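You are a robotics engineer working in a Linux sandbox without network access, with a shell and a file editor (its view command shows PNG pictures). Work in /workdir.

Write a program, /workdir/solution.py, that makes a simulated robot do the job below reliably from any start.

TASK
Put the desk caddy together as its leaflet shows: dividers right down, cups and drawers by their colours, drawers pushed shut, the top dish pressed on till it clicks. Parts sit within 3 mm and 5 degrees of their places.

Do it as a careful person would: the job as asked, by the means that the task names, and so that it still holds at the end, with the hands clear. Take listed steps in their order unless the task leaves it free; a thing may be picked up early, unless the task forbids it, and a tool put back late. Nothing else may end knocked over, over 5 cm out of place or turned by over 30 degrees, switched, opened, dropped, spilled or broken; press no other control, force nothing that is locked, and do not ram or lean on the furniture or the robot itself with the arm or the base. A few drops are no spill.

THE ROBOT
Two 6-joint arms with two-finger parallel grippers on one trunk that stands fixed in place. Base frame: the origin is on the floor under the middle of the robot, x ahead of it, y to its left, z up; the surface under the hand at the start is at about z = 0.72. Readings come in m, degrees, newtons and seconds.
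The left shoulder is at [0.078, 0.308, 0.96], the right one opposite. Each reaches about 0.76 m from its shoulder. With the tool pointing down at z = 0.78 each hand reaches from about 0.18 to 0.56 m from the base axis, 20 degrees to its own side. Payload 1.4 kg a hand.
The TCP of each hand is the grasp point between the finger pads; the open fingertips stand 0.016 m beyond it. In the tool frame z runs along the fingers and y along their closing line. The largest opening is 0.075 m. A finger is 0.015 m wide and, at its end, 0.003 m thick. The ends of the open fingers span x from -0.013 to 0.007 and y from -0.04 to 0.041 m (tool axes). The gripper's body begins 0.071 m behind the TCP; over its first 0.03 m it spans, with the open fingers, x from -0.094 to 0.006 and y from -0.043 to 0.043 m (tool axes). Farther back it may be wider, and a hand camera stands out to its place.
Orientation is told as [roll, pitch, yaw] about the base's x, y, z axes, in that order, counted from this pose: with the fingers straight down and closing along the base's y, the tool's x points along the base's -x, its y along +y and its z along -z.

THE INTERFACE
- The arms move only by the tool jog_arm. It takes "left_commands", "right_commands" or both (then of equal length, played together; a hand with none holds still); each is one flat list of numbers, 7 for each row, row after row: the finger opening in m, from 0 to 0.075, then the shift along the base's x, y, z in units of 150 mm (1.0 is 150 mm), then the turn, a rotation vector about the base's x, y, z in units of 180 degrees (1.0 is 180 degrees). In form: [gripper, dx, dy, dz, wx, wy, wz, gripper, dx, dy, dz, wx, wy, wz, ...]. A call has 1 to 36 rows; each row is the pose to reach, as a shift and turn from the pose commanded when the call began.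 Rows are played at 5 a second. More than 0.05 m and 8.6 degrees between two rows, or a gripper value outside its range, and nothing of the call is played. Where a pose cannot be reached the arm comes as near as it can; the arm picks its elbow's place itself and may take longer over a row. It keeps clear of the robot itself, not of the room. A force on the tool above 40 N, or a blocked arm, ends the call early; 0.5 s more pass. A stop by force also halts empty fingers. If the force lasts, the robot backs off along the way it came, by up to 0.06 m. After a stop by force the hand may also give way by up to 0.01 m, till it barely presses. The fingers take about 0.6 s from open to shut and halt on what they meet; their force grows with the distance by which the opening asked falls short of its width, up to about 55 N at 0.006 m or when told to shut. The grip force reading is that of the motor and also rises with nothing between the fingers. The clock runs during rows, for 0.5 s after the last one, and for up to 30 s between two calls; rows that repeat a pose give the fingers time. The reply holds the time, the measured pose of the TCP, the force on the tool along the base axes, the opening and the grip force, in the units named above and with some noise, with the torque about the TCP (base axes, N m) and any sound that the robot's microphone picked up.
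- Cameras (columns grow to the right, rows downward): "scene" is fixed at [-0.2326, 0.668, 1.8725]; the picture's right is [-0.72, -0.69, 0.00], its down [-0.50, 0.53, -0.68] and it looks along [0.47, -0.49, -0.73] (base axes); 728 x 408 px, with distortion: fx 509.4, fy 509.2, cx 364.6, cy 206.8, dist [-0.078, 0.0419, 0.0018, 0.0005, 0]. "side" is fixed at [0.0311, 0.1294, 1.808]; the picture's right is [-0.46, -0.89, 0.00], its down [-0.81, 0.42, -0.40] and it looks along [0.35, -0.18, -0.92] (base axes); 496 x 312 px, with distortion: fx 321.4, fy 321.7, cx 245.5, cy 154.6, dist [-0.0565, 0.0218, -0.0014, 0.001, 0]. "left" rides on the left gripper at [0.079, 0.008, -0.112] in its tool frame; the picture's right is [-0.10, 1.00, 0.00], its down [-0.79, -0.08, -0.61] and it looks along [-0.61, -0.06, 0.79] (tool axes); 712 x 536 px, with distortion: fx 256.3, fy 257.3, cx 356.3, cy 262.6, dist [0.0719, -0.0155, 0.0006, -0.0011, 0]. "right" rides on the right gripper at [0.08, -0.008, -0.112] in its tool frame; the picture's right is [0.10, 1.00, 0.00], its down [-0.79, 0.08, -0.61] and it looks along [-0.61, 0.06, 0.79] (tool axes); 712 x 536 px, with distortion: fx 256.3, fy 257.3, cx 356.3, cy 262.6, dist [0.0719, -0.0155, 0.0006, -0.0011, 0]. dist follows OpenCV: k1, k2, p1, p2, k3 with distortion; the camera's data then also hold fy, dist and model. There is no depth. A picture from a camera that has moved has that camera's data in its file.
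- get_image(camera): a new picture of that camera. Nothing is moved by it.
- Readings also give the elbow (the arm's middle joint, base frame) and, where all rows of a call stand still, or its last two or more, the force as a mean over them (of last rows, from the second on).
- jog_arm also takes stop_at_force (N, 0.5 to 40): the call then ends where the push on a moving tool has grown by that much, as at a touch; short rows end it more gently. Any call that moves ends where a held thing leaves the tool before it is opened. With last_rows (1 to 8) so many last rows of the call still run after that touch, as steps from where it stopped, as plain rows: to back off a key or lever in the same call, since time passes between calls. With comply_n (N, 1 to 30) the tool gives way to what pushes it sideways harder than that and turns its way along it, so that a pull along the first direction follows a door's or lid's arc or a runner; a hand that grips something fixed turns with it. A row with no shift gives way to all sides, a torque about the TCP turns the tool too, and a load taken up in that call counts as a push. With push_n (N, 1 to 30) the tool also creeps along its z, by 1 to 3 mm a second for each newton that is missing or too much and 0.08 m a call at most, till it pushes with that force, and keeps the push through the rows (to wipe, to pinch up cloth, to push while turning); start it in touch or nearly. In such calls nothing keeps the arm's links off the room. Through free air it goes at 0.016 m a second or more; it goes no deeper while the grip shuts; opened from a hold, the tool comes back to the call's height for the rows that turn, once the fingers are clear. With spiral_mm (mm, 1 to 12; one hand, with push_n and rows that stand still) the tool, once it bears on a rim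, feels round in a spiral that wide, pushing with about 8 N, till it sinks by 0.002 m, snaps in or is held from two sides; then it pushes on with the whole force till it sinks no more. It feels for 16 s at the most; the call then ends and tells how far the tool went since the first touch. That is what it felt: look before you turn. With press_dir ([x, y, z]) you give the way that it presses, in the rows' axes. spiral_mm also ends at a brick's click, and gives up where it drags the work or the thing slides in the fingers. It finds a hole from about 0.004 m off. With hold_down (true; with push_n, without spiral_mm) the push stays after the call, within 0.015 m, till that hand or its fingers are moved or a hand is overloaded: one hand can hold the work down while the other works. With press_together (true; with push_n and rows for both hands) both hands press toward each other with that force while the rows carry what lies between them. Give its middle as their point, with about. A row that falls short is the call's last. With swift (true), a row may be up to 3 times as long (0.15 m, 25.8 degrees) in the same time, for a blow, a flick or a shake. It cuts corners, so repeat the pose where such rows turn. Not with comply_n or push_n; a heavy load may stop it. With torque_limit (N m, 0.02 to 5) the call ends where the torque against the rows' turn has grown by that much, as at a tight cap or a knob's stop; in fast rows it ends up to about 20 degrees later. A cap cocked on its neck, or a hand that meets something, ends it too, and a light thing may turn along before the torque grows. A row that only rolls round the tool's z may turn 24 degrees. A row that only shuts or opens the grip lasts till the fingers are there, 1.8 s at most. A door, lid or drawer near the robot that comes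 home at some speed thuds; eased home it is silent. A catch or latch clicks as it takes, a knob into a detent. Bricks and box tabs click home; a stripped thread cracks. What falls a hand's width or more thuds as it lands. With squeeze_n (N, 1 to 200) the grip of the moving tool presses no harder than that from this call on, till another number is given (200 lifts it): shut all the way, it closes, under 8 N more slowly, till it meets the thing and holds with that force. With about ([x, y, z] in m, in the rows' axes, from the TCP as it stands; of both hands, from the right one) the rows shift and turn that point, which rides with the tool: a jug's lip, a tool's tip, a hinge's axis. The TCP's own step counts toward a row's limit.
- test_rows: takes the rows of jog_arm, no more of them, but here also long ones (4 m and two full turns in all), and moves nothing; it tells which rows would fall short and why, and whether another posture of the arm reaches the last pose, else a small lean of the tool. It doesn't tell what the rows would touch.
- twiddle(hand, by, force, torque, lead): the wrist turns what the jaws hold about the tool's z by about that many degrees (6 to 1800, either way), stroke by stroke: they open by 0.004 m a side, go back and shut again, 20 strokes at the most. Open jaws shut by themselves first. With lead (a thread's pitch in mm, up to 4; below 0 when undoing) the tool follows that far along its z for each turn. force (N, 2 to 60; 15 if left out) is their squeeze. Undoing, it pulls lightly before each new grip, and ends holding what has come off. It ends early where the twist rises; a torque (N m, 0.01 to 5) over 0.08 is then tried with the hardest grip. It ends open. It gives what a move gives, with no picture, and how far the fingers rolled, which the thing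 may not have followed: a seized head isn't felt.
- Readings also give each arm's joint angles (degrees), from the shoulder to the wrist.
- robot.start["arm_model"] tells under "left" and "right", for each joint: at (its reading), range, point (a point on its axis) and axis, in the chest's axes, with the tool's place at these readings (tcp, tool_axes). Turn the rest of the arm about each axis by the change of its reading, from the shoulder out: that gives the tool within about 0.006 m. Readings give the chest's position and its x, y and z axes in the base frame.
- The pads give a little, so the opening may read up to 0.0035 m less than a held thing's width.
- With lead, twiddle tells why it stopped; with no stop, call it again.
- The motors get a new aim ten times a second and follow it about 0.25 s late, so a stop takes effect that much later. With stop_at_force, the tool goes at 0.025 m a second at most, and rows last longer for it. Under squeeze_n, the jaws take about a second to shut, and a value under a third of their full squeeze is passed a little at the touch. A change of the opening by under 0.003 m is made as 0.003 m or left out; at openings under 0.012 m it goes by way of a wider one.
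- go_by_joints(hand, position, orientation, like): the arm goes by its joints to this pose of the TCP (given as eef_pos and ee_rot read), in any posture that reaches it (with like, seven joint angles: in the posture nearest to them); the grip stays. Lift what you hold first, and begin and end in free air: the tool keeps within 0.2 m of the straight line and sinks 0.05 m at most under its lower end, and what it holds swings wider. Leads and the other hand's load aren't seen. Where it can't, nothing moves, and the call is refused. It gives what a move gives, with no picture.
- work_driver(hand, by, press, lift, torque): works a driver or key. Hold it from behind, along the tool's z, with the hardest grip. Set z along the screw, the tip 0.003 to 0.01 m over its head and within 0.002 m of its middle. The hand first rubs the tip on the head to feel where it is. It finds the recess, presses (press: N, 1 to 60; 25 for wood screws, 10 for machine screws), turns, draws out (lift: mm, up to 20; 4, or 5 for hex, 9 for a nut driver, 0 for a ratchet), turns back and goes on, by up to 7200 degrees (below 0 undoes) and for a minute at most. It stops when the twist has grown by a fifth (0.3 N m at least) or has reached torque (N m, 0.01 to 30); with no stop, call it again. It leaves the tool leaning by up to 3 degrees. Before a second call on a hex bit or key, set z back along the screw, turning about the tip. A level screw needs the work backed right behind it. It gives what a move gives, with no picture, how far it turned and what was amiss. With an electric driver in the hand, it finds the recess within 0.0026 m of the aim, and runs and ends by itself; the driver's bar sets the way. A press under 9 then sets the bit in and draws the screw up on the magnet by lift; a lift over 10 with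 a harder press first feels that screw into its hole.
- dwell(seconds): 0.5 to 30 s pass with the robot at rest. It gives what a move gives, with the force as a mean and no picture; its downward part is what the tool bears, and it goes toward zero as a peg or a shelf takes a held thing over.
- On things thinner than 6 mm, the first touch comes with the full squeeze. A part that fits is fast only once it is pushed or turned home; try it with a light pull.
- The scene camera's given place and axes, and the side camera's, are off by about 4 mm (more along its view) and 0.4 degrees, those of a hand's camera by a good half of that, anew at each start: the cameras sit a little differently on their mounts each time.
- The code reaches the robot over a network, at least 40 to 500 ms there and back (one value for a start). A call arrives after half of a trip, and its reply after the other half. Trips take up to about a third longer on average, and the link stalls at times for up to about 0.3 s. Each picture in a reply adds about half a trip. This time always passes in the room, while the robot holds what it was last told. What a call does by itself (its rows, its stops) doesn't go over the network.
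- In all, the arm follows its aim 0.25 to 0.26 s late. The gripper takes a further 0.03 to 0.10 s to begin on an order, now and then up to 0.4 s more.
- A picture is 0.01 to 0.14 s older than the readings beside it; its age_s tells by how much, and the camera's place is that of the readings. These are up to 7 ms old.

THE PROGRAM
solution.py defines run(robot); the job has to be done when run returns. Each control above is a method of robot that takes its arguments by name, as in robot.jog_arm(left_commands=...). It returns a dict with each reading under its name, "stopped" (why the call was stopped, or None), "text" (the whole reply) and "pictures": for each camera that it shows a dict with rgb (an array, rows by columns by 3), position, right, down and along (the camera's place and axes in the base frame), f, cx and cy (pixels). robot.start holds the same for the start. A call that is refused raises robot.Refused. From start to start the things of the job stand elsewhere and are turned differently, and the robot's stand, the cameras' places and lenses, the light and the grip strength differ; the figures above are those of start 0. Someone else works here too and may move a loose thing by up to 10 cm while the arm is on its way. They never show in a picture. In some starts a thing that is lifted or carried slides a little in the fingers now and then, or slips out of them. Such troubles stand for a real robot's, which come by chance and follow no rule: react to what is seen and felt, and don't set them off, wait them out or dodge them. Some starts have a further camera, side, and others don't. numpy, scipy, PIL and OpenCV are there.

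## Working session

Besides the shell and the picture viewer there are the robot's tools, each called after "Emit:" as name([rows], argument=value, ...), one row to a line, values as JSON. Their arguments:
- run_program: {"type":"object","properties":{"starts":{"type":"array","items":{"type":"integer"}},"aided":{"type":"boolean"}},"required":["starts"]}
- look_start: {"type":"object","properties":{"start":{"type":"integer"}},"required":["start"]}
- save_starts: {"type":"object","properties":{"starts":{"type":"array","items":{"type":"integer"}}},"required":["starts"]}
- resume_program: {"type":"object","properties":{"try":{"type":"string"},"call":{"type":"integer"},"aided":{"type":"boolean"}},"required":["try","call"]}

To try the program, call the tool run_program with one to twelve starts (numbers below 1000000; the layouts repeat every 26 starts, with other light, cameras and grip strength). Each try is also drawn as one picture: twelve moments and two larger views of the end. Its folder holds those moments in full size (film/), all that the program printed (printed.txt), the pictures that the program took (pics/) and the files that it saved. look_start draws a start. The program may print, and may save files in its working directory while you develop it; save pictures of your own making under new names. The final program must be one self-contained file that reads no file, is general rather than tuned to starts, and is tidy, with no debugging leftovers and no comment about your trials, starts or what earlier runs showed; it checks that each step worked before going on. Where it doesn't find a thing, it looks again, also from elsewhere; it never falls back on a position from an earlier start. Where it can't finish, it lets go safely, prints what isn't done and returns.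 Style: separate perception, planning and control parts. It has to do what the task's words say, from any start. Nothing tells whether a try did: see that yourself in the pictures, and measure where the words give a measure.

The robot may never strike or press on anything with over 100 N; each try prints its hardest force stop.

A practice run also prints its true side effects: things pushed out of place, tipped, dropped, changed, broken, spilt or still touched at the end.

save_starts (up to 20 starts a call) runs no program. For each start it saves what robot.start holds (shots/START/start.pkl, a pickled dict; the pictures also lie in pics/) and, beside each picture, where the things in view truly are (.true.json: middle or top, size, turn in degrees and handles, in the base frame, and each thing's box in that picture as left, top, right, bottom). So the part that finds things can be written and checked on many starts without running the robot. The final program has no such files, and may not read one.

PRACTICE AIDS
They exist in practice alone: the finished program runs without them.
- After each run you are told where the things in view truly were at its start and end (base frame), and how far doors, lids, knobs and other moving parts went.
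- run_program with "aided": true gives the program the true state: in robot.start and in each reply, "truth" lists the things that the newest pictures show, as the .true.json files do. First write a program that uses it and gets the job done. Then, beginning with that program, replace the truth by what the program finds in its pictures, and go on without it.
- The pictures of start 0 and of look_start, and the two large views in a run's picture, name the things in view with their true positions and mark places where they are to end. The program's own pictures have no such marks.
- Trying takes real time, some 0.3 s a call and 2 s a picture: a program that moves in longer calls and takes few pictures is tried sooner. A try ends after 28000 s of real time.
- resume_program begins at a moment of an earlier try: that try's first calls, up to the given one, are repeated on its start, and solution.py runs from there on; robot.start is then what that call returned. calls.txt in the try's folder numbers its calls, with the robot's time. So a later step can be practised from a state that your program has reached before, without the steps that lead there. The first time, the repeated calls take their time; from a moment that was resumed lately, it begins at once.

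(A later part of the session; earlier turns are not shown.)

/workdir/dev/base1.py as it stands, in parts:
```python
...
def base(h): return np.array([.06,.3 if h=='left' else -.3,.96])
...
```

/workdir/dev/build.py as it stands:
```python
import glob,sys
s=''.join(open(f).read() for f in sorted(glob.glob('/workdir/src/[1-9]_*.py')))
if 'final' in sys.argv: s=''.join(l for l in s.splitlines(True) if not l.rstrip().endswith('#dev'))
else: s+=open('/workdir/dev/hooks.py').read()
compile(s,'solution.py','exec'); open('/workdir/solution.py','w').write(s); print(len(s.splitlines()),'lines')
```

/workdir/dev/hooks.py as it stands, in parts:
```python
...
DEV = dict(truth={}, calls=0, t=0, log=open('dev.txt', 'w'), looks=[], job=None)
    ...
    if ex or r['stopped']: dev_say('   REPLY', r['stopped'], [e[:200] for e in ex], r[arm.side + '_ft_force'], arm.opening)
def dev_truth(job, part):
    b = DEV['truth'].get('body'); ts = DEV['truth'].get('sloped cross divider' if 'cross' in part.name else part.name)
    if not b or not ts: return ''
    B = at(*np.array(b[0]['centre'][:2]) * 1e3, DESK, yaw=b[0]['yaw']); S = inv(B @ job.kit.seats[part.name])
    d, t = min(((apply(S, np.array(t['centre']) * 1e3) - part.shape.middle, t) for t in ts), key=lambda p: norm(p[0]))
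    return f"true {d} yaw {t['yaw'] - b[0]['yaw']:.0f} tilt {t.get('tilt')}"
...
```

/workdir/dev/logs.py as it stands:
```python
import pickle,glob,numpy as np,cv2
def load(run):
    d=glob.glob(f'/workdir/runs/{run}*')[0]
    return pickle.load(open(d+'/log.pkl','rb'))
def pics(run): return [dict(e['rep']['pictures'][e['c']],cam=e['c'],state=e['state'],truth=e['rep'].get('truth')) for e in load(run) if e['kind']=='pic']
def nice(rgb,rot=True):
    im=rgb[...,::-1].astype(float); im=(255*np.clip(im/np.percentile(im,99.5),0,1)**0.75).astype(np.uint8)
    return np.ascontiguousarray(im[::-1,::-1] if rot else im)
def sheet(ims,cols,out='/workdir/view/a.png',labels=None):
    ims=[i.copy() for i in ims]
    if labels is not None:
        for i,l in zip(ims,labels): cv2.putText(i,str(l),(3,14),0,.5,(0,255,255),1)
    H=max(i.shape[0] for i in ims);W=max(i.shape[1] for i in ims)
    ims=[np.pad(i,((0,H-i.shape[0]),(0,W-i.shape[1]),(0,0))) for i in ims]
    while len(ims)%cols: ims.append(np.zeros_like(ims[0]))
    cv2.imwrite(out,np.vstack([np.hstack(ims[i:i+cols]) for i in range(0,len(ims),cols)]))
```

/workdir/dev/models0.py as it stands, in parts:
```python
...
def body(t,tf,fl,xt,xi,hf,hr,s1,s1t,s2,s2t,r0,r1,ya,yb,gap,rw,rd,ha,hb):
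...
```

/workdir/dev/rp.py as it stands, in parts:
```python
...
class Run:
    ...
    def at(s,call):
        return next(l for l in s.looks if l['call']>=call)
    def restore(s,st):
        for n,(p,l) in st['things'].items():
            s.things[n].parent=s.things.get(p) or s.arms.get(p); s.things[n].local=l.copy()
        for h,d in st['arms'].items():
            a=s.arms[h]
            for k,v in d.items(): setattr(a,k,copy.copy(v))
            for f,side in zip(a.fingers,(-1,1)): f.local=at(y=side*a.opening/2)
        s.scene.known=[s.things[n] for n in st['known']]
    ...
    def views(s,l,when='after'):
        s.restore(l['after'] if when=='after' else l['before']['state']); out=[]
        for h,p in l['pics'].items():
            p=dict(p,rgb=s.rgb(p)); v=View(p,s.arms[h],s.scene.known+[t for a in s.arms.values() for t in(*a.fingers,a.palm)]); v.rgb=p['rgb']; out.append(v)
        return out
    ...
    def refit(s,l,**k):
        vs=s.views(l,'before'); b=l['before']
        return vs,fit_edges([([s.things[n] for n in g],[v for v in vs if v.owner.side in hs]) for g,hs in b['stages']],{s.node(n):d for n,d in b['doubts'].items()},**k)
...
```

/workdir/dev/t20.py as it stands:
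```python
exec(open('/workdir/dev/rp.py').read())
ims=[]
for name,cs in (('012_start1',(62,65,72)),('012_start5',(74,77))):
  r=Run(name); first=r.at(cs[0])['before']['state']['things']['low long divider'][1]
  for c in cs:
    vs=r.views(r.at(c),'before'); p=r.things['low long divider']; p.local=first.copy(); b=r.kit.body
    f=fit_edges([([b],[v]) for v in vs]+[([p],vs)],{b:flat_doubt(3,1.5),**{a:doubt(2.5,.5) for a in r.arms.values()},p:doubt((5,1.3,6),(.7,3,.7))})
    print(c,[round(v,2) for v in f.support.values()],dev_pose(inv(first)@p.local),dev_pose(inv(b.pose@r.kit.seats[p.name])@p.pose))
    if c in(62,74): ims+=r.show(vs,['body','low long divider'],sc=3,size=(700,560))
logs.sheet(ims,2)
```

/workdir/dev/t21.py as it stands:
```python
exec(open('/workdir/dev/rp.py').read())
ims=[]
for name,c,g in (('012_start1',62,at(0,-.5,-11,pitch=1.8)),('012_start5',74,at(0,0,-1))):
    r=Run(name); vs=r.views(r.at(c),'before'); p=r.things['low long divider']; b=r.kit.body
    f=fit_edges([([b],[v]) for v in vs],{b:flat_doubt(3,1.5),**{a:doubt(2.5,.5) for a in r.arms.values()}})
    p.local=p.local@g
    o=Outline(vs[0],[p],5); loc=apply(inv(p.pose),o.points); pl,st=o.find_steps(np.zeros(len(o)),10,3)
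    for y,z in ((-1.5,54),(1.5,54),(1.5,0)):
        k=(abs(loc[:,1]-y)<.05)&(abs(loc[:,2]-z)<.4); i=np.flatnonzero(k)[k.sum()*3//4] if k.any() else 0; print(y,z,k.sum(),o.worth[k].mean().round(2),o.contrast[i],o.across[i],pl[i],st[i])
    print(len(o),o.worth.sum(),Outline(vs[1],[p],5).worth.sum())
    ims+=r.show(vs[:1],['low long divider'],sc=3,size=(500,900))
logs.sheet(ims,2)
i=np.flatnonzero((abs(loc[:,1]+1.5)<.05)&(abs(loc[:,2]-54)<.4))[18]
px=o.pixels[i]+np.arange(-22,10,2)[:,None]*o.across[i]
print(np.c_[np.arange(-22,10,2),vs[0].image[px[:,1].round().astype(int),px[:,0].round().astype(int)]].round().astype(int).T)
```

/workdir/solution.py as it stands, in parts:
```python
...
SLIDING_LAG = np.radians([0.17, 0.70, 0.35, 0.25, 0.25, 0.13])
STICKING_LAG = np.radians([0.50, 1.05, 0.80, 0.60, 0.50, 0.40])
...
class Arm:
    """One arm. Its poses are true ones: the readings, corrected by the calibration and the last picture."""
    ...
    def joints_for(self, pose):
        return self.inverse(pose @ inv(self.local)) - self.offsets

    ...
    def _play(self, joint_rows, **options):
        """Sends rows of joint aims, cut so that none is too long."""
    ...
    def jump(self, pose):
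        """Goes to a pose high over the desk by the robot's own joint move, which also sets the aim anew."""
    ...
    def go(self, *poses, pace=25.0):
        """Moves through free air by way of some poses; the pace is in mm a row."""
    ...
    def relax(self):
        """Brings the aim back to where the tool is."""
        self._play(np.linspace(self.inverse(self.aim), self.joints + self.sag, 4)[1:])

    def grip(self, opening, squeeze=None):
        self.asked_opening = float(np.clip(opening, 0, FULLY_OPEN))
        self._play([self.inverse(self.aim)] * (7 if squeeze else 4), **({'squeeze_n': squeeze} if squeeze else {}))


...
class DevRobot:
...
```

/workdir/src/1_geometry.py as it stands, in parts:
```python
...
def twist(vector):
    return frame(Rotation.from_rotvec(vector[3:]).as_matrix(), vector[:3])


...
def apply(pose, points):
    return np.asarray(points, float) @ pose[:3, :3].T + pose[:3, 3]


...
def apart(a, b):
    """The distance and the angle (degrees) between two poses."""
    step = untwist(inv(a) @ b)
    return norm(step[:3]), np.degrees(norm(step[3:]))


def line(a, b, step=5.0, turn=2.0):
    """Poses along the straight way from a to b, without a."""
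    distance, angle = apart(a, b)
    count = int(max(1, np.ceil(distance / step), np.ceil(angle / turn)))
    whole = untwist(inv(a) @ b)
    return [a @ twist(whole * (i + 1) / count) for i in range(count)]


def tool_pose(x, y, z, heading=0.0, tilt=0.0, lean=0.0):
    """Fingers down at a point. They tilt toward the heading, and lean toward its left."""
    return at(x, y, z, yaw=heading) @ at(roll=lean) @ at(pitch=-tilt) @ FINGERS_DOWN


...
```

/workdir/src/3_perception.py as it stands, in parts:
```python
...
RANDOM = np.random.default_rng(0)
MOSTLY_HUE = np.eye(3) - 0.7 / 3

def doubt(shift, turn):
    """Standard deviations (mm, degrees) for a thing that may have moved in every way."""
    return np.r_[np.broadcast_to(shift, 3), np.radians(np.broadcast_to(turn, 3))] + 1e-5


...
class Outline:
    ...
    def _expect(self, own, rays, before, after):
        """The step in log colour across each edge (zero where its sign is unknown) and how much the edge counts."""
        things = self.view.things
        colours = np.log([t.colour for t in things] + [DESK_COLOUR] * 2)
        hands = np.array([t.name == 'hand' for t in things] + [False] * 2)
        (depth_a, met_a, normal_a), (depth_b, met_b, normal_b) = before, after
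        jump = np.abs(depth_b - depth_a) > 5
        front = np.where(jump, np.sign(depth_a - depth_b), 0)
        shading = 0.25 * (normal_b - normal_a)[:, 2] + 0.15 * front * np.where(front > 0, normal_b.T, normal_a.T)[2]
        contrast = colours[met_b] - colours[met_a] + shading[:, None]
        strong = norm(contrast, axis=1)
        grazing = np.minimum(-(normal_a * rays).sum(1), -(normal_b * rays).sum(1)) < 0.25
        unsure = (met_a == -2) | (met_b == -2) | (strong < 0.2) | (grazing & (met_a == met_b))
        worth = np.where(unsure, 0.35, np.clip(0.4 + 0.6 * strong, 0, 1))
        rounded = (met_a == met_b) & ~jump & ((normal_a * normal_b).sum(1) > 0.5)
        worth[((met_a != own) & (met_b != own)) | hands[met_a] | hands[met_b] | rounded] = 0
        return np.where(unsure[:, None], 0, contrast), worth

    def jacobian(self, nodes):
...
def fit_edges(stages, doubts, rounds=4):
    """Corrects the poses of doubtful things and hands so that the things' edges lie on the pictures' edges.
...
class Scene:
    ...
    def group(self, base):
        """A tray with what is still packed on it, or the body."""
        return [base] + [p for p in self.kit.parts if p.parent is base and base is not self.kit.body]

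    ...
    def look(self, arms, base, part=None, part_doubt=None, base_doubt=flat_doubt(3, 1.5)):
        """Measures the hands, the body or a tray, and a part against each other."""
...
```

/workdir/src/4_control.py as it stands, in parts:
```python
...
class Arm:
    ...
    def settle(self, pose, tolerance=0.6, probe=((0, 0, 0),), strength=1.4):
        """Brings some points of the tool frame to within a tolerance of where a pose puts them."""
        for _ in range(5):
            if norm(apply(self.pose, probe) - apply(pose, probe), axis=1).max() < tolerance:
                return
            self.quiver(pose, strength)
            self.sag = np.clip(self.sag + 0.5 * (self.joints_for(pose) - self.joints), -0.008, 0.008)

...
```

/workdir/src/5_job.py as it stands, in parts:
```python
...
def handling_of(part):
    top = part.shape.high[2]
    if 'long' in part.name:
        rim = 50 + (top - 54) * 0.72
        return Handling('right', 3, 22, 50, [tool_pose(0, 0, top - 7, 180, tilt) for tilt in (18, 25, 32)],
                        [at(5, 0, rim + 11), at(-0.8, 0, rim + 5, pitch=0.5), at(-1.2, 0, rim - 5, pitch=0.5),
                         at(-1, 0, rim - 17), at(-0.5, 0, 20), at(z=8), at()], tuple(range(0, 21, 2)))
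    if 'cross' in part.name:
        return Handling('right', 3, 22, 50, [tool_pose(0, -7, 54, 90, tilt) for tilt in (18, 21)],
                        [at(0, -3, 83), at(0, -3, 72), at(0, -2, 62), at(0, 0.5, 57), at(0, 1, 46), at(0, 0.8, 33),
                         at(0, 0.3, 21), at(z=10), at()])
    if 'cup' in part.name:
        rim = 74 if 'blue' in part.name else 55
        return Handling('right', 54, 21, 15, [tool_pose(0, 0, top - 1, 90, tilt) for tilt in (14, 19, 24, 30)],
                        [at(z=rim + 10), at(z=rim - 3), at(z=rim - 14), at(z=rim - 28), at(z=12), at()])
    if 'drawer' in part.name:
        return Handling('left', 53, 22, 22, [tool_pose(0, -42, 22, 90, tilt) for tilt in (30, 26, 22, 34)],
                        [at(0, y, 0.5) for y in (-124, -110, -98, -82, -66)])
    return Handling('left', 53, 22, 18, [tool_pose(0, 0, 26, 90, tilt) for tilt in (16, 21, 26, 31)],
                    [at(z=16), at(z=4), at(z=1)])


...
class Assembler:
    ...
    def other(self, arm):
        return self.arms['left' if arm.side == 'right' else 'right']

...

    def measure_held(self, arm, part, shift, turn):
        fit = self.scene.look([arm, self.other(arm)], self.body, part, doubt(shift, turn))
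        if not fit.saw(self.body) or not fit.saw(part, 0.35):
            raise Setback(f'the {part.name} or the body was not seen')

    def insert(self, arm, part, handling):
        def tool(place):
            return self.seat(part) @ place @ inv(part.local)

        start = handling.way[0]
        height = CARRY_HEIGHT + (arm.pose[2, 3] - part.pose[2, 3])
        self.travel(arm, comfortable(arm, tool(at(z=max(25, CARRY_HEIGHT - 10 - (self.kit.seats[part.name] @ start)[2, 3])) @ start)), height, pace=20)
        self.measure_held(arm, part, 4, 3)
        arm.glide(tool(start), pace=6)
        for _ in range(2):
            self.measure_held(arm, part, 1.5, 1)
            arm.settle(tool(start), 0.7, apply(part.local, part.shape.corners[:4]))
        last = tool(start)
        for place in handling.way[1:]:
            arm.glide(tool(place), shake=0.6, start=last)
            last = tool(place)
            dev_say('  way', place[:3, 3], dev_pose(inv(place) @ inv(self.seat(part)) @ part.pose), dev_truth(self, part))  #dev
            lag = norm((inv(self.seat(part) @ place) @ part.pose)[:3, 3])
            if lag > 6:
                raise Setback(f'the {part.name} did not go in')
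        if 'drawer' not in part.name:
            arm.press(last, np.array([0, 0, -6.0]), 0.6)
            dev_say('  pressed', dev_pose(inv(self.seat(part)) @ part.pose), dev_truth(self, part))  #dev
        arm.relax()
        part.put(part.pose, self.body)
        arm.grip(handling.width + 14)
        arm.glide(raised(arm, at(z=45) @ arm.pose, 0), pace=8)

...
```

View /workdir/view/a.png

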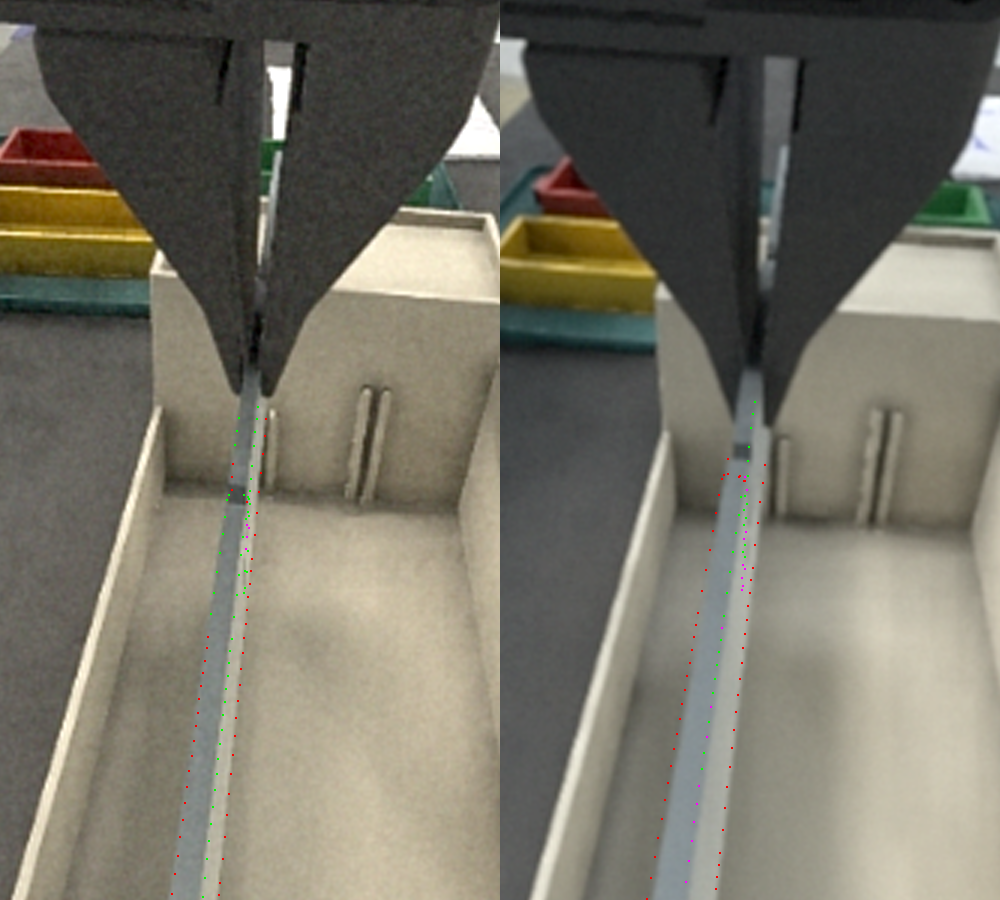

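```bash
cd /workdir; python3 - <<'EOF'
s=open('src/3_perception.py').read()
s=s.replace("""        return np.where(unsure[:, None], 0, contrast), worth
""","""        brightness = contrast.mean(1, keepdims=True)
        contrast -= brightness.clip(-0.7, 0.7) * (norm(contrast - brightness, axis=1, keepdims=True) > 0.15)
        return np.where(unsure[:, None], 0, contrast), worth
""")
open('src/3_perception.py','w').write(s)
EOF
cd dev; OMP_NUM_THREADS=1 python3 t21.py | head -8; OMP_NUM_THREADS=1 python3 t20.py
cat > t22.py <<'EOF'
exec(open('/workdir/dev/rp.py').read())
for name in sys.argv[1:]:
  r=Run(name); out=[]
  for l in r.looks:
    if l['kind']!='sight': continue
    vs=r.views(l); base=r.things[next(iter(l['support']))]; g=r.scene.group(base); a=vs[0].owner; was=a.pose
    a.local=a.local@twist(RANDOM.normal(size=6)*doubt(4,1.5))
    f=[fit_edges([(g,vs)],{a:doubt(8,t)}) for t in(3,1.5)][-1]; out.append('%.2f>%.2f/%.1f'%(l['support'][base.name],f.support[base],apart(was,a.pose)[0]))
  print(*out)
EOF
OMP_NUM_THREADS=1 python3 t22.py 012_start1 012_start5
```

```text
-1.5 54 27 0.78 [ 0.15  0.02 -0.17] [0.99 0.14] [ 0.97 -0.88  7.67] [0.74 0.3  0.29]
1.5 54 27 0.37 [0. 0. 0.] [0.99 0.11] [  1.06  -4.62 -10.08] [0.99 0.99 0.65]
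1.5 0 31 0.99 [ 0.21  0.07 -0.11] [-1.  -0.1] [-2.49 -4.59 -7.21] [0.46 0.36 0.32]
112 75.26263872570678 45.5317909273112
-1.5 54 25 0.78 [ 0.15  0.02 -0.17] [0.98 0.17] [-1.34  1.45  7.86] [0.51 0.16 0.11]
1.5 54 27 0.37 [0. 0. 0.] [0.99 0.14] [ 9.76 -1.42 -7.1 ] [0.99 0.95 0.36]
1.5 0 31 0.99 [ 0.21  0.08 -0.11] [-0.99 -0.12] [ -6.47   0.44 -10.05] [0.59 0.13 0.09]
113 77.41771682497676 41.47736626419924
62 [np.float64(0.75), np.float64(0.52)] [  0.7   -0.97 -11.92  -0.02   1.9    0.05] [ 6.68  0.87 90.4  -0.07  1.78  0.36]
65 [np.float64(0.73), np.float64(0.45)] [ -0.93  -3.3  -10.68  -2.54   1.6    0.09] [  5.46 -11.51  52.76 -12.83   1.28  -0.29]
72 [np.float64(0.73), np.float64(0.44)] [  0.19  -3.44 -10.88  -2.55   0.99   0.19] [  8.37  -5.75  53.32 -12.01  -0.01  -0.05]
74 [np.float64(0.72), np.float64(0.48)] [-5.1   0.25 -1.7  -0.1   0.48 -0.09] [ 2.39 -0.62 96.75 -0.59  0.18 -0.28]
77 [np.float64(0.73), np.float64(0.4)] [-5.17 -0.16 -2.09 -0.21  0.44  0.13] [ 8.02  1.59 57.79 -4.37 -0.31  0.09]
0.79>0.76/0.4 0.81>0.79/0.0 0.91>0.88/0.0 0.80>0.77/0.0 0.88>0.86/0.1 0.57>0.61/0.4 0.47>0.50/0.4 0.49>0.52/0.3 0.49>0.52/0.2 0.73>0.70/0.2 0.77>0.75/0.1 0.79>0.82/0.6 0.64>0.61/0.0 0.74>0.73/0.2 0.58>0.65/1.1 0.58>0.67/0.2 0.58>0.68/0.8 0.59>0.66/0.5
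0.71>0.69/0.6 0.73>0.72/0.0 0.84>0.82/0.1 0.71>0.68/0.1 0.77>0.79/0.5 0.56>0.60/0.2 0.54>0.59/0.1 0.50>0.53/0.3 0.53>0.56/0.2 0.70>0.66/0.0 0.73>0.70/0.1 0.75>0.82/2.7 0.61>0.58/0.1 0.72>0.72/0.3 0.57>0.60/1.4 0.57>0.66/2.6 0.54>0.62/0.6 0.58>0.63/0.6
```

```bash
cd /workdir; python3 - <<'EOF'
s=open('src/3_perception.py').read()
s=s.replace("""        grazing = np.minimum(-(normal_a * rays).sum(1), -(normal_b * rays).sum(1)) < 0.25
        unsure = (met_a == -2) | (met_b == -2) | (strong < 0.2) | (grazing & (met_a == met_b))
        worth = np.where(unsure, 0.35, np.clip(0.4 + 0.6 * strong, 0, 1))
""","""        grazing = (met_a == own) & ((normal_a * rays).sum(1) > -0.2) | (met_b == own) & ((normal_b * rays).sum(1) > -0.2)
        unsure = (met_a == -2) | (met_b == -2) | (strong < 0.2) | (grazing & (met_a == met_b))
        worth = np.where(unsure | grazing, 0.35, np.clip(0.4 + 0.6 * strong, 0, 1))
""")
open('src/3_perception.py','w').write(s)
EOF
cd dev;  OMP_NUM_THREADS=1 python3 t20.py; OMP_NUM_THREADS=1 python3 t22.py 012_start1 012_start5
```

```text
62 [np.float64(0.75), np.float64(0.59)] [  0.69  -0.98 -11.9   -0.05   1.87   0.05] [ 6.68  0.87 90.39 -0.1   1.77  0.36]
65 [np.float64(0.73), np.float64(0.54)] [  0.84  -1.01 -12.01  -0.05   1.68   0.08] [  7.22  -9.45  51.09 -10.52   1.4   -0.31]
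72 [np.float64(0.74), np.float64(0.53)] [  1.7   -1.1  -12.07  -0.09   0.69   0.13] [ 9.87 -3.6  51.72 -9.7  -0.34 -0.05]
74 [np.float64(0.72), np.float64(0.56)] [-4.97  0.11 -1.68 -0.1   0.4   0.03] [ 2.64 -0.69 96.77 -0.66  0.17 -0.13]
77 [np.float64(0.72), np.float64(0.48)] [-5.05 -0.05 -2.13 -0.13  0.36  0.1 ] [ 8.11  1.7  57.76 -4.31 -0.36  0.08]
0.79>0.77/2.3 0.81>0.79/0.0 0.91>0.88/0.0 0.80>0.76/0.2 0.88>0.86/0.1 0.57>0.60/0.2 0.47>0.52/0.5 0.49>0.53/0.2 0.49>0.52/0.2 0.73>0.70/0.1 0.77>0.75/0.0 0.79>0.81/0.6 0.64>0.59/0.2 0.74>0.72/0.1 0.58>0.64/1.2 0.58>0.66/0.2 0.58>0.67/0.8 0.59>0.66/0.6
0.71>0.68/1.5 0.73>0.72/0.0 0.84>0.78/0.4 0.71>0.68/0.1 0.77>0.76/0.1 0.56>0.61/0.3 0.54>0.59/0.1 0.50>0.54/0.2 0.53>0.56/0.2 0.70>0.66/0.0 0.73>0.70/0.0 0.75>0.80/2.7 0.61>0.57/0.2 0.72>0.70/0.1 0.57>0.61/1.4 0.57>0.66/2.6 0.54>0.62/0.5 0.58>0.64/0.6
```

```bash
cd /workdir; python3 - <<'EOF'
s=open('src/5_job.py').read()
s=s.replace("""    def measure_held(self, arm, part, shift, turn):
        fit = self.scene.look([arm, self.other(arm)], self.body, part, doubt(shift, turn))
""","""    def measure_held(self, arm, part, slide, turn):
        closing = np.abs(part.local[1, :3])
        between_pads = doubt(slide + (1.2 - slide) * closing, 0.7 + (turn - 0.7) * closing)
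        fit = self.scene.look([arm, self.other(arm)], self.body, part, between_pads)
""")
s=s.replace("self.measure_held(arm, part, 4, 3)","self.measure_held(arm, part, 5.5, 3)").replace("self.measure_held(arm, part, 1.5, 1)","self.measure_held(arm, part, 3, 2)")
s=s.replace("tool_pose(0, 0, top - 7, 180, tilt)","tool_pose(0, 0, top - 11, 180, tilt)")
open('src/5_job.py','w').write(s)
s=open('src/4_control.py').read()
s=s.replace("""        for _ in range(5):
            if norm(""","""        for _ in range(5):
            dev_settle(self, pose, probe, _)  #dev
            if norm(""")
open('src/4_control.py','w').write(s)
s=open('dev/hooks.py').read()
s=s.replace("def dev_truth(","def dev_settle(arm, pose, probe, k):\n    DEV['log'].write(f\"{'' if k else '    settle'} {norm(apply(arm.pose, probe) - apply(pose, probe), axis=1).max():.1f}\")\ndef dev_truth(")
open('dev/hooks.py','w').write(s)
EOF
cd dev; python3 build.py
```

```text
1232 lines
```

Emit:
run_program(starts=[1,5], aided=true)

```text
start 1: the program ran to its end; ended at 109 s after 54 calls; force stops 0; side effects: none; picture: runs/013_start1/film.png
truly, at the start (base frame, m): caddy body middle [0.514, -0.027, 0.77], turned -94.0 degrees; low long divider middle [0.573, -0.285, 0.751], turned -77.0 degrees; tall long divider middle [0.622, -0.274, 0.759], turned -77.0 degrees; sloped cross divider middle [0.475, -0.272, 0.762], turned -77.0 degrees; sloped cross divider middle [0.491, -0.34, 0.762], turned -77.0 degrees; blue pen cup middle [0.366, -0.286, 0.773], turned -77.0 degrees; pink clip cup middle [0.386, -0.374, 0.761], turned -77.0 degrees; red caddy drawer middle [0.384, 0.287, 0.737], turned -90.0 degrees; yellow caddy drawer middle [0.384, 0.201, 0.737], turned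 -90.0 degrees; green caddy drawer middle [0.539, 0.287, 0.737], turned -90.0 degrees; caddy top dish middle [0.542, 0.201, 0.735], turned -90.0 degrees; caddy drawers tray middle [0.46, 0.244, 0.725], turned -90.0 degrees; caddy dividers tray middle [0.495, -0.303, 0.729], turned -77.0 degrees; loose stack of plastic gloves middle [0.584, -0.548, 0.723], its own corners [[0.527, -0.481, 0.722], [0.524, -0.614, 0.723], [0.664, -0.604, 0.723], [0.644, -0.473, 0.722]], 100% lying open
truly, at the end (base frame, m): caddy body middle [0.514, -0.027, 0.77], turned -94.0 degrees; low long divider middle [0.573, -0.285, 0.751], turned -77.0 degrees; tall long divider middle [0.622, -0.274, 0.759], turned -77.0 degrees; sloped cross divider middle [0.475, -0.272, 0.762], turned -77.0 degrees; sloped cross divider middle [0.491, -0.34, 0.762], turned -77.0 degrees; blue pen cup middle [0.366, -0.286, 0.773], turned -77.0 degrees; pink clip cup middle [0.386, -0.374, 0.761], turned -77.0 degrees; red caddy drawer middle [0.384, 0.287, 0.737], turned -90.0 degrees; yellow caddy drawer middle [0.384, 0.201, 0.737], turned -90.0 degrees; green caddy drawer middle [0.539, 0.287, 0.737], turned -90.0 degrees; caddy top dish middle [0.542, 0.201, 0.735], turned -90.0 degrees; caddy drawers tray middle [0.46, 0.244, 0.725], turned -90.0 degrees; caddy dividers tray middle [0.495, -0.303, 0.729], turned -77.0 degrees; packet of large gloves middle [0.611, 0.442, 0.723], its own corners [[0.498, 0.349, 0.721], [0.613, 0.355, 0.72], [0.613, 0.53, 0.72], [0.499, 0.534, 0.726]], 75% lying open; loose stack of plastic gloves middle [0.584, -0.548, 0.723], its own corners [[0.527, -0.481, 0.722], [0.524, -0.614, 0.723], [0.664, -0.604, 0.723], [0.644, -0.473, 0.722]], 100% lying open
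truly, parts that move: upper organiser drawer slides from 0 (shut) to 145 (open) mm: 0 at the start, 0 to 0 on the way, 0 at the end; lower organiser drawer slides from 0 (shut) to 145 (open) mm: 0 at the start, 0 to 0 on the way, 0 at the end
the low long divider is not where it was

start 5: the program ran to its end; ended at 241 s after 130 calls; force stops 0; side effects: caddy long back is still touched; picture: runs/013_start5/film.png
truly, at the start (base frame, m): caddy body middle [0.513, -0.043, 0.77], turned -96.0 degrees; low long divider middle [0.584, -0.296, 0.751], turned -87.0 degrees; tall long divider middle [0.634, -0.293, 0.759], turned -87.0 degrees; sloped cross divider middle [0.49, -0.267, 0.762], turned -87.0 degrees; sloped cross divider middle [0.494, -0.336, 0.762], turned -87.0 degrees; blue pen cup middle [0.38, -0.263, 0.773], turned -87.0 degrees; pink clip cup middle [0.385, -0.353, 0.761], turned -87.0 degrees; red caddy drawer middle [0.394, 0.261, 0.737], turned -92.0 degrees; yellow caddy drawer middle [0.392, 0.175, 0.737], turned -92.0 degrees; green caddy drawer middle [0.549, 0.256, 0.737], turned -92.0 degrees; caddy top dish middle [0.55, 0.17, 0.735], turned -92.0 degrees; caddy drawers tray middle [0.469, 0.215, 0.725], turned -92.0 degrees; caddy dividers tray middle [0.504, -0.301, 0.729], turned -87.0 degrees
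truly, at the end (base frame, m): caddy body middle [0.514, -0.042, 0.77], turned -91.0 degrees; low long divider middle [0.495, -0.07, 0.751], turned -91.0 degrees; tall long divider middle [0.324, -0.33, 0.975], turned -179.0 degrees; sloped cross divider middle [0.486, -0.267, 0.762], turned -87.0 degrees; sloped cross divider middle [0.49, -0.337, 0.762], turned -87.0 degrees; blue pen cup middle [0.377, -0.264, 0.773], turned -87.0 degrees; pink clip cup middle [0.383, -0.354, 0.761], turned -86.0 degrees; red caddy drawer middle [0.394, 0.261, 0.737], turned -92.0 degrees; yellow caddy drawer middle [0.392, 0.175, 0.737], turned -92.0 degrees; green caddy drawer middle [0.549, 0.256, 0.737], turned -92.0 degrees; caddy top dish middle [0.55, 0.17, 0.735], turned -92.0 degrees; caddy drawers tray middle [0.469, 0.215, 0.725], turned -92.0 degrees; caddy dividers tray middle [0.502, -0.301, 0.729], turned -87.0 degrees; packet of large gloves middle [0.611, 0.442, 0.723], its own corners [[0.498, 0.349, 0.721], [0.613, 0.355, 0.72], [0.613, 0.53, 0.72], [0.499, 0.534, 0.726]], 75% lying open; loose stack of plastic gloves middle [0.584, -0.548, 0.723], its own corners [[0.527, -0.481, 0.722], [0.524, -0.614, 0.723], [0.664, -0.604, 0.723], [0.644, -0.473, 0.722]], 100% lying open
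truly, parts that move: upper organiser drawer slides from 0 (shut) to 145 (open) mm: 0 at the start, 0 to 0 on the way, 0 at the end; lower organiser drawer slides from 0 (shut) to 145 (open) mm: 0 at the start, 0 to 0 on the way, 0 at the end
the tall long divider did not go in
```

```bash
cd /workdir; grep -v sight runs/013_start1/dev.txt | cut -c1-260; echo; grep -v sight runs/013_start5/dev.txt | cut -c1-260
```

```text
[46 93s] body [521.1 -30.8 720.    0.    0.  -94.7] 1.6 [509.  -35.8 720.    0.    0.  -90. ]
[48 98s] grasp low long divider lean 2 tilt 18.0 ease 15.1
[51 104s]   look divider=0.49/213 low lon=0.35/125 moved [-0.3  0.   0.   0.   0.   0. ] body [ 0.  0. -0.]
[51 104s] FAILED the low long divider is not where it was
[54 109s] END cpu 20.6

[46 92s] body [509.  -39.3 720.    0.    0.  -96.2] 3.8 [509.  -39.3 720.    0.    0.  -90. ]
[49 99s]   look body=0.66/590
    settle 1.2[56 110s]   look body=0.66/598
[58 115s] grasp low long divider lean 0 tilt 18.0 ease 19.3
[61 121s]   look divider=0.46/211 low lon=0.54/130 moved [-0.1  0.1  0.  -0.  -0.  -0.1] body [0. 0. 0.]
[63 123s]   look divider=0.43/221 low lon=0.55/126 moved [ 0.1 -0.  -0.   0.  -0.   0. ] body [0. 0. 0.]
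    settle 3.3 3.5 1.4[67 132s] gripped 2.0 [-0.6  1.1 -2.7 -0.  -0.   0. ]
[71 139s]   look body=0.73/609 low lon=0.58/147 moved [-5.5  0.1 -2.3 -0.2  0.5 -0. ] body [ 0.  -0.2  0.3] | [ 1.5 -0.5 97.  -0.5  0.2 -0.2] true [ 1.8 -0.5 97. ] yaw 0 tilt 1
[74 142s]   look body=0.74/653 low lon=0.50/144 moved [-0.  -0.2 -0.3  0.  -0.1  0.1] body [ 0.5  0.4 -0.3] | [ 5.6 -1.1 61.6  0.1 -0.2  0.3] true [ 5.8 -0.4 61. ] yaw 0 tilt 1
    settle 1.6 2.1 1.4 3.0 2.4[81 155s]   look body=0.74/692 low lon=0.50/145 moved [-0.   0.1 -0.2  0.1 -0.1 -0.1] body [-0.6 -0.2  0.1] | [ 8.8 -0.1 59.9 -0.4 -0.1 -0.4] true [ 8.8 -0.4 60. ] yaw 0 tilt 0
    settle 4.0 0.7 1.7 1.0 1.7[87 169s]   way [-0.8  0.  55. ] [-0.7 -0.4 -0.3  0.   0.1 -0.1] true [ 0.8  0.5 55. ] yaw 0 tilt 0
[88 171s]   way [-1.2  0.  45. ] [-0.1  0.7 -1.5  0.2  0.1  0. ] true [ 0.8  0.5 43. ] yaw 0 tilt 1
[89 172s]   way [-1.  0. 33.] [-0.7 -0.3 -1.1  0.1  0.2 -0. ] true [ 0.8 -0.5 32. ] yaw 0 tilt 0
[90 174s]   way [-0.5  0.  20. ] [ 0.5  0.8  0.5  0.1  0.1 -0.1] true [ 0.8  0.5 21. ] yaw 0 tilt 0
[91 176s]   way [0. 0. 8.] [-0.9  0.4  0.2  0.2  0.2 -0. ] true [0.8 0.5 8. ] yaw 0 tilt 0
[92 177s]   way [0. 0. 0.] [-0.7  0.3 -0.1  0.2  0.2 -0. ] true [0.8 0.5 0. ] yaw 0 tilt 0
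[94 181s]   pressed [-1.6 -0.9 -0.9 -0.1  0.2  0.1] true [ 0.8 -0.5  0. ] yaw 0 tilt 0
[99 186s]   look body=0.70/613 low lon=0.36/215 moved [ 1.4 -1.9 -0.2 -2.6  0.4 -0.1] body [-0.   0.1  0.3] | [-0.5 -1.9  0.2 -2.5  0.6  0. ] true [0.8 0.5 0. ] yaw 0 tilt 0
[99 186s] SEATED? low long divider 2.0 2.6 true [0.8 0.5 0. ] yaw 0 tilt 0
[99 186s] grasp tall long divider lean 10 tilt 18.0 ease 19.7
[102 192s]   look divider=0.52/227 tall lo=0.50/119 moved [ 0.2  0.3 -0.  -0.   0.  -0. ] body [ 0.  0. -0.]
[104 194s]   look divider=0.46/242 tall lo=0.57/129 moved [-0.  -0.1  0.  -0.   0.  -0. ] body [ 0.  0. -0.]
    settle 4.3 6.4 0.4[108 204s] gripped 2.0 [-0.4  1.   0.4 -0.  -0.   0. ]
[112 211s]   look body=0.72/574 tall lo=0.59/145 moved [-2.3  0.1  0.1 -0.1 -0.1  0. ] body [0.3 0.3 0. ] | [ 4.7 -4.  95.2 -0.2 -0.4 -0. ] true [ 5.3 -4.4 95. ] yaw 0 tilt 1
[115 213s]   look body=0.73/561 tall lo=0.54/144 moved [ 0.  0. -0.  0.  0. -0.] body [ 0.9  0.1 -0.1] | [ 2.8 -1.9 69.7 -0.3 -0.2  0.1] true [ 3.2 -2.4 70. ] yaw 1 tilt 1
    settle 4.3 5.3 0.5[119 219s]   look body=0.72/563 tall lo=0.55/144 moved [ 0.2  0.  -0.1  0.  -0.1 -0. ] body [-0.5 -0.4  0.1] | [ 6.7  1.4 73.1  0.   0.  -0.2] true [ 7.2  0.6 73. ] yaw 0 tilt 0
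    settle 2.5 0.8 2.9 1.7 2.8[125 233s]   way [-0.8  0.  66.5] [ 1.2 -2.3 -3.5 -0.3 -0.3  0.2] true [ 3.2 -1.4 62. ] yaw 0 tilt 0
[126 235s]   way [-1.2  0.  56.5] [-1.6  1.9  2.7  0.5  0.2  0.1] true [-0.9  1.5 59. ] yaw 0 tilt 1
[127 236s]   way [-1.   0.  44.5] [-2.   1.5 12.9  1.   0.2 -0. ] true [-0.9  1.5 58. ] yaw 0 tilt 1
[127 236s] FAILED the tall long divider did not go in
[130 241s] END cpu 25.3
```

```bash
cd /workdir; python3 - <<'EOF'
s=open('src/3_perception.py').read()
s=s.replace("""        brightness = contrast.mean(1, keepdims=True)
        contrast -= brightness.clip(-0.7, 0.7) * (norm(contrast - brightness, axis=1, keepdims=True) > 0.15)
""","")
s=s.replace("MOSTLY_HUE = np.eye(3) - 0.7 / 3","MOSTLY_HUE = np.eye(3) - 0.87 / 3")
open('src/3_perception.py','w').write(s)
EOF
cd dev; cat > t23.py <<'EOF'
exec(open('/workdir/dev/rp.py').read())
for name in sys.argv[1:]:
  r=Run(name); out=[]
  for l in r.looks:
    if l['kind']!='look': continue
    vs,f=r.refit(l); n=l['before']['stages'][-1][0][0]; p=r.things[n]; now=p.pose; b=inv(r.kit.body.pose)@now; r.restore(l['after'])
    out.append('%d %s %.2f>%.2f/%.1f'%(l['call'],n[:4],l['support'].get(n,0),f.support.get(p,0),apart(b,inv(r.kit.body.pose)@p.pose)[0]))
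  print(*out,sep=' | ')
EOF
export OMP_NUM_THREADS=1; python3 t20.py; python3 t22.py 012_start1;  python3 t23.py 013_start1 013_start5
cat > exp1.py <<'EOF'
def run(robot):
    arm = Arm(DevRobot(robot), 'right'); out = []; rng = np.random.default_rng(1)
    base = tool_pose(470, -100, 900, 90, 18)
    arm.jump(at(z=40) @ base); arm.go(base); arm.grip(0, 20)
    for i in range(70):
        q = arm.joints.copy(); a = rng.uniform(0.6, 3.0, 6) * rng.choice([-1, 1], 6) * STICKING_LAG
        if i % 10 == 9: arm.go(base); arm.relax(); continue
        arm._play([q + a, q]); out.append(('pulse', a, arm.joints - q))
    for kind in ('swing', 'quiver'):
        for i in range(8):
            T = at(*rng.uniform(-15, 15, 3)) @ base; q = arm.joints_for(T); s = np.sign(arm.joints_for(at(z=-10) @ T) - q + 1e-6); sag = np.zeros(6)
            arm.go(T)
            for k in range(4):
                if kind == 'swing': arm._play([q + sag - s * 2.0 * STICKING_LAG] * 2 + [q + sag + s * SLIDING_LAG] * 2)
                else: arm._play([q + sag + s * 2.0 * STICKING_LAG * (1 - j / 8) * (-1) ** j for j in range(9)])
                out.append((kind, k, arm.joints - q, (arm.pose - T)[:3, 3])); sag += q - arm.joints
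    pickle.dump(out, open('exp.pkl', 'wb'))
EOF
python3 build.py; cat exp1.py >> ../solution.py
```

```text
62 [np.float64(0.68), np.float64(0.63)] [ -1.75  -3.3  -10.57  -2.58   1.74   0.05] [ 4.93 -1.73 91.79 -2.35  1.66  0.36]
65 [np.float64(0.67), np.float64(0.59)] [  0.82  -0.98 -12.16  -0.02   1.65   0.07] [  7.17  -9.43  50.89 -10.53   1.33  -0.32]
72 [np.float64(0.67), np.float64(0.6)] [  1.64  -1.04 -12.22  -0.06   0.68   0.09] [ 9.8  -3.55 51.52 -9.7  -0.39 -0.09]
74 [np.float64(0.68), np.float64(0.53)] [-5.28 -0.36 -1.61 -0.45  0.62  0.14] [ 2.3  -1.18 96.86 -0.98  0.35 -0.03]
77 [np.float64(0.68), np.float64(0.47)] [-5.16 -0.04 -2.23 -0.15  0.39  0.08] [ 8.01  1.71 57.64 -4.33 -0.36  0.04]
0.79>0.67/2.3 0.81>0.70/0.0 0.91>0.77/0.0 0.80>0.66/0.2 0.88>0.76/0.1 0.57>0.63/0.2 0.47>0.53/0.3 0.49>0.56/0.2 0.49>0.56/0.1 0.73>0.63/0.3 0.77>0.69/0.0 0.79>0.77/0.6 0.64>0.55/0.1 0.74>0.67/0.1 0.58>0.66/1.3 0.58>0.65/0.3 0.58>0.66/4.4 0.59>0.66/0.3
51 low  0.35>0.78/0.0
49 body 0.66>0.63/0.0 | 56 body 0.66>0.63/0.0 | 61 low  0.54>0.76/0.0 | 63 low  0.55>0.75/0.0 | 71 low  0.58>0.54/0.5 | 74 low  0.50>0.45/0.2 | 81 low  0.50>0.47/0.2 | 99 low  0.36>0.33/0.3 | 102 tall 0.50>0.78/0.0 | 104 tall 0.57>0.80/0.0 | 112 tall 0.59>0.57/0.1 | 115 tall 0.54>0.51/0.1 | 119 tall 0.55>0.54/0.1
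1230 lines
```

Emit:
run_program(starts=[1,5,12], aided=true)

```text
start 1: the program ran to its end; ended at 240 s after 160 calls; force stops 0; side effects: none; picture: runs/014_start1/film.png
truly, at the start (base frame, m): caddy body middle [0.514, -0.027, 0.77], turned -94.0 degrees; low long divider middle [0.573, -0.285, 0.751], turned -77.0 degrees; tall long divider middle [0.622, -0.274, 0.759], turned -77.0 degrees; sloped cross divider middle [0.475, -0.272, 0.762], turned -77.0 degrees; sloped cross divider middle [0.491, -0.34, 0.762], turned -77.0 degrees; blue pen cup middle [0.366, -0.286, 0.773], turned -77.0 degrees; pink clip cup middle [0.386, -0.374, 0.761], turned -77.0 degrees; red caddy drawer middle [0.384, 0.287, 0.737], turned -90.0 degrees; yellow caddy drawer middle [0.384, 0.201, 0.737], turned -90.0 degrees; green caddy drawer middle [0.539, 0.287, 0.737], turned -90.0 degrees; caddy top dish middle [0.542, 0.201, 0.735], turned -90.0 degrees; caddy drawers tray middle [0.46, 0.244, 0.725], turned -90.0 degrees; caddy dividers tray middle [0.495, -0.303, 0.729], turned -77.0 degrees; loose stack of plastic gloves middle [0.584, -0.548, 0.723], its own corners [[0.527, -0.481, 0.722], [0.524, -0.614, 0.723], [0.664, -0.604, 0.723], [0.644, -0.473, 0.722]], 100% lying open
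truly, at the end (base frame, m): caddy body middle [0.573, 0.011, 0.77], turned -94.0 degrees; low long divider middle [0.573, -0.285, 0.751], turned -77.0 degrees; tall long divider middle [0.622, -0.274, 0.759], turned -77.0 degrees; sloped cross divider middle [0.475, -0.272, 0.762], turned -77.0 degrees; sloped cross divider middle [0.491, -0.34, 0.762], turned -77.0 degrees; blue pen cup middle [0.366, -0.286, 0.773], turned -77.0 degrees; pink clip cup middle [0.386, -0.374, 0.761], turned -77.0 degrees; red caddy drawer middle [0.384, 0.287, 0.737], turned -90.0 degrees; yellow caddy drawer middle [0.384, 0.201, 0.737], turned -90.0 degrees; green caddy drawer middle [0.539, 0.287, 0.737], turned -90.0 degrees; caddy top dish middle [0.542, 0.201, 0.735], turned -90.0 degrees; caddy dividers tray middle [0.495, -0.303, 0.729], turned -77.0 degrees; caddy drawers tray middle [0.46, 0.244, 0.725], turned -90.0 degrees; desk caddy leaflet middle [0.808, -0.235, 0.853], turned -91.0 degrees

start 5: the program ran to its end; ended at 237 s after 160 calls; force stops 0; side effects: none; picture: runs/014_start5/film.png
truly, at the start (base frame, m): caddy body middle [0.513, -0.043, 0.77], turned -96.0 degrees; low long divider middle [0.584, -0.296, 0.751], turned -87.0 degrees; tall long divider middle [0.634, -0.293, 0.759], turned -87.0 degrees; sloped cross divider middle [0.49, -0.267, 0.762], turned -87.0 degrees; sloped cross divider middle [0.494, -0.336, 0.762], turned -87.0 degrees; blue pen cup middle [0.38, -0.263, 0.773], turned -87.0 degrees; pink clip cup middle [0.385, -0.353, 0.761], turned -87.0 degrees; red caddy drawer middle [0.394, 0.261, 0.737], turned -92.0 degrees; yellow caddy drawer middle [0.392, 0.175, 0.737], turned -92.0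 degrees; green caddy drawer middle [0.549, 0.256, 0.737], turned -92.0 degrees; caddy top dish middle [0.55, 0.17, 0.735], turned -92.0 degrees; caddy drawers tray middle [0.469, 0.215, 0.725], turned -92.0 degrees; caddy dividers tray middle [0.504, -0.301, 0.729], turned -87.0 degrees
truly, at the end (base frame, m): caddy body middle [0.513, -0.043, 0.77], turned -96.0 degrees; low long divider middle [0.584, -0.296, 0.751], turned -87.0 degrees; tall long divider middle [0.634, -0.293, 0.759], turned -87.0 degrees; sloped cross divider middle [0.49, -0.267, 0.762], turned -87.0 degrees; sloped cross divider middle [0.494, -0.336, 0.762], turned -87.0 degrees; blue pen cup middle [0.38, -0.263, 0.773], turned -87.0 degrees; pink clip cup middle [0.385, -0.353, 0.761], turned -87.0 degrees; red caddy drawer middle [0.394, 0.261, 0.737], turned -92.0 degrees; yellow caddy drawer middle [0.392, 0.175, 0.737], turned -92.0 degrees; green caddy drawer middle [0.549, 0.256, 0.737], turned -92.0 degrees; caddy top dish middle [0.55, 0.17, 0.735], turned -92.0 degrees; caddy dividers tray middle [0.504, -0.301, 0.729], turned -87.0 degrees; caddy drawers tray middle [0.469, 0.215, 0.725], turned -92.0 degrees; desk caddy leaflet middle [0.831, -0.231, 0.853], turned -90.0 degrees

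start 12: the program ran to its end; ended at 237 s after 160 calls; force stops 0; side effects: none; picture: runs/014_start12/film.png
truly, at the start (base frame, m): caddy body middle [0.565, -0.049, 0.77], turned -91.0 degrees; low long divider middle [0.572, -0.318, 0.751], turned -90.0 degrees; tall long divider middle [0.622, -0.318, 0.759], turned -90.0 degrees; sloped cross divider middle [0.481, -0.282, 0.762], turned -90.0 degrees; sloped cross divider middle [0.48, -0.352, 0.762], turned -90.0 degrees; blue pen cup middle [0.371, -0.272, 0.773], turned -90.0 degrees; pink clip cup middle [0.37, -0.362, 0.761], turned -90.0 degrees; red caddy drawer middle [0.393, 0.279, 0.737], turned -90.0 degrees; yellow caddy drawer middle [0.393, 0.193, 0.737], turned -90.0 degrees; green caddy drawer middle [0.548, 0.28, 0.737], turned -90.0 degrees; caddy top dish middle [0.551, 0.194, 0.735], turned -90.0 degrees; caddy dividers tray middle [0.492, -0.317, 0.729], turned -90.0 degrees; caddy drawers tray middle [0.469, 0.236, 0.725], turned -90.0 degrees; loose stack of plastic gloves middle [0.584, -0.548, 0.723], its own corners [[0.527, -0.481, 0.722], [0.524, -0.614, 0.723], [0.664, -0.604, 0.723], [0.644, -0.473, 0.722]], 100% lying open
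truly, at the end (base frame, m): caddy body middle [0.487, -0.003, 0.77], turned -90.0 degrees; low long divider middle [0.572, -0.318, 0.751], turned -90.0 degrees; tall long divider middle [0.622, -0.318, 0.759], turned -90.0 degrees; sloped cross divider middle [0.481, -0.282, 0.762], turned -90.0 degrees; sloped cross divider middle [0.48, -0.352, 0.762], turned -90.0 degrees; blue pen cup middle [0.371, -0.272, 0.773], turned -90.0 degrees; pink clip cup middle [0.37, -0.362, 0.761], turned -90.0 degrees; red caddy drawer middle [0.393, 0.279, 0.737], turned -90.0 degrees; yellow caddy drawer middle [0.393, 0.193, 0.737], turned -90.0 degrees; green caddy drawer middle [0.548, 0.28, 0.737], turned -90.0 degrees; caddy top dish middle [0.551, 0.194, 0.735], turned -90.0 degrees; caddy dividers tray middle [0.492, -0.317, 0.729], turned -90.0 degrees; caddy drawers tray middle [0.469, 0.236, 0.725], turned -90.0 degrees; desk caddy leaflet middle [0.806, -0.245, 0.853], turned -94.0 degrees
```

```bash
cd /workdir/dev; cat > t24.py <<'EOF'
exec(open('/workdir/dev/off.py').read())
W=1500;im=np.full((3*250,W,3),255,np.uint8)
for n,s in enumerate((1,5,12)):
    o=pickle.load(open(f'/workdir/runs/014_start{s}/exp.pkl','rb'))
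    A=np.degrees([e[1] for e in o if e[0]=='pulse']);D=np.degrees([e[2] for e in o if e[0]=='pulse'])
    for j in range(6):
        x0,y0=j*250+10,n*250+230; cv2.rectangle(im,(x0,y0-220),(x0+230,y0),(0,0,0),1)
        for g in (1,2,3): cv2.line(im,(x0+g*70,y0),(x0+g*70,y0-220),(200,200,200),1)
        for g in (0,1,2,3,4): cv2.line(im,(x0,y0-20-g*50),(x0+230,y0-20-g*50),(200,200,200),1)
        for a,d in zip(A[:,j],D[:,j]): cv2.circle(im,(int(x0+abs(a)*70),int(y0-20-d*np.sign(a)*200)),2,(0,0,255) if a>0 else (255,0,0),-1)
    for kind in('swing','quiver'):
        E=np.array([e[3] for e in o if e[0]==kind]).reshape(8,4,3); Q=np.degrees([e[2] for e in o if e[0]==kind]).reshape(8,4,6)
        print(s,kind,'rms mm by iteration',np.sqrt((E**2).sum(2).mean(0)),'mean q0',Q[:,0].mean(0),'sd q0',Q[:,0].std(0),'rms q2+',np.sqrt((Q[:,2:]**2).mean((0,1))))
cv2.imwrite('/workdir/view/a.png',im)
EOF
python3 t24.py
```

```text
1 swing rms mm by iteration [2.67 2.77 2.25 2.79] mean q0 [-0.04 -0.04 -0.01 -0.13 -0.02  0.08] sd q0 [0.16 0.43 0.66 0.48 0.1  0.17] rms q2+ [0.14 0.42 0.63 0.44 0.12 0.27]
1 quiver rms mm by iteration [3.16 3.74 4.05 3.68] mean q0 [-0.01 -0.15  0.56 -0.12  0.01 -0.02] sd q0 [0.09 0.25 0.46 0.22 0.09 0.1 ] rms q2+ [0.15 0.49 0.67 0.46 0.18 0.19]
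5 swing rms mm by iteration [2.5  3.02 2.96 2.77] mean q0 [-0.17 -0.16  0.21 -0.28 -0.06 -0.02] sd q0 [0.04 0.32 0.31 0.28 0.07 0.09] rms q2+ [0.08 0.31 0.5  0.41 0.07 0.18]
5 quiver rms mm by iteration [2.13 1.6  2.33 3.09] mean q0 [ 0.01  0.18  0.04 -0.01  0.02  0.06] sd q0 [0.1  0.16 0.22 0.19 0.08 0.08] rms q2+ [0.08 0.18 0.44 0.34 0.12 0.16]
12 swing rms mm by iteration [2.57 1.86 3.04 2.16] mean q0 [-0.02 -0.35  0.32 -0.32 -0.13  0.  ] sd q0 [0.16 0.31 0.34 0.22 0.15 0.22] rms q2+ [0.18 0.4  0.57 0.33 0.18 0.21]
12 quiver rms mm by iteration [2.58 2.32 2.04 2.08] mean q0 [ 0.    0.27 -0.14  0.11 -0.08 -0.  ] sd q0 [0.07 0.12 0.43 0.29 0.1  0.11] rms q2+ [0.14 0.24 0.32 0.29 0.13 0.13]
```

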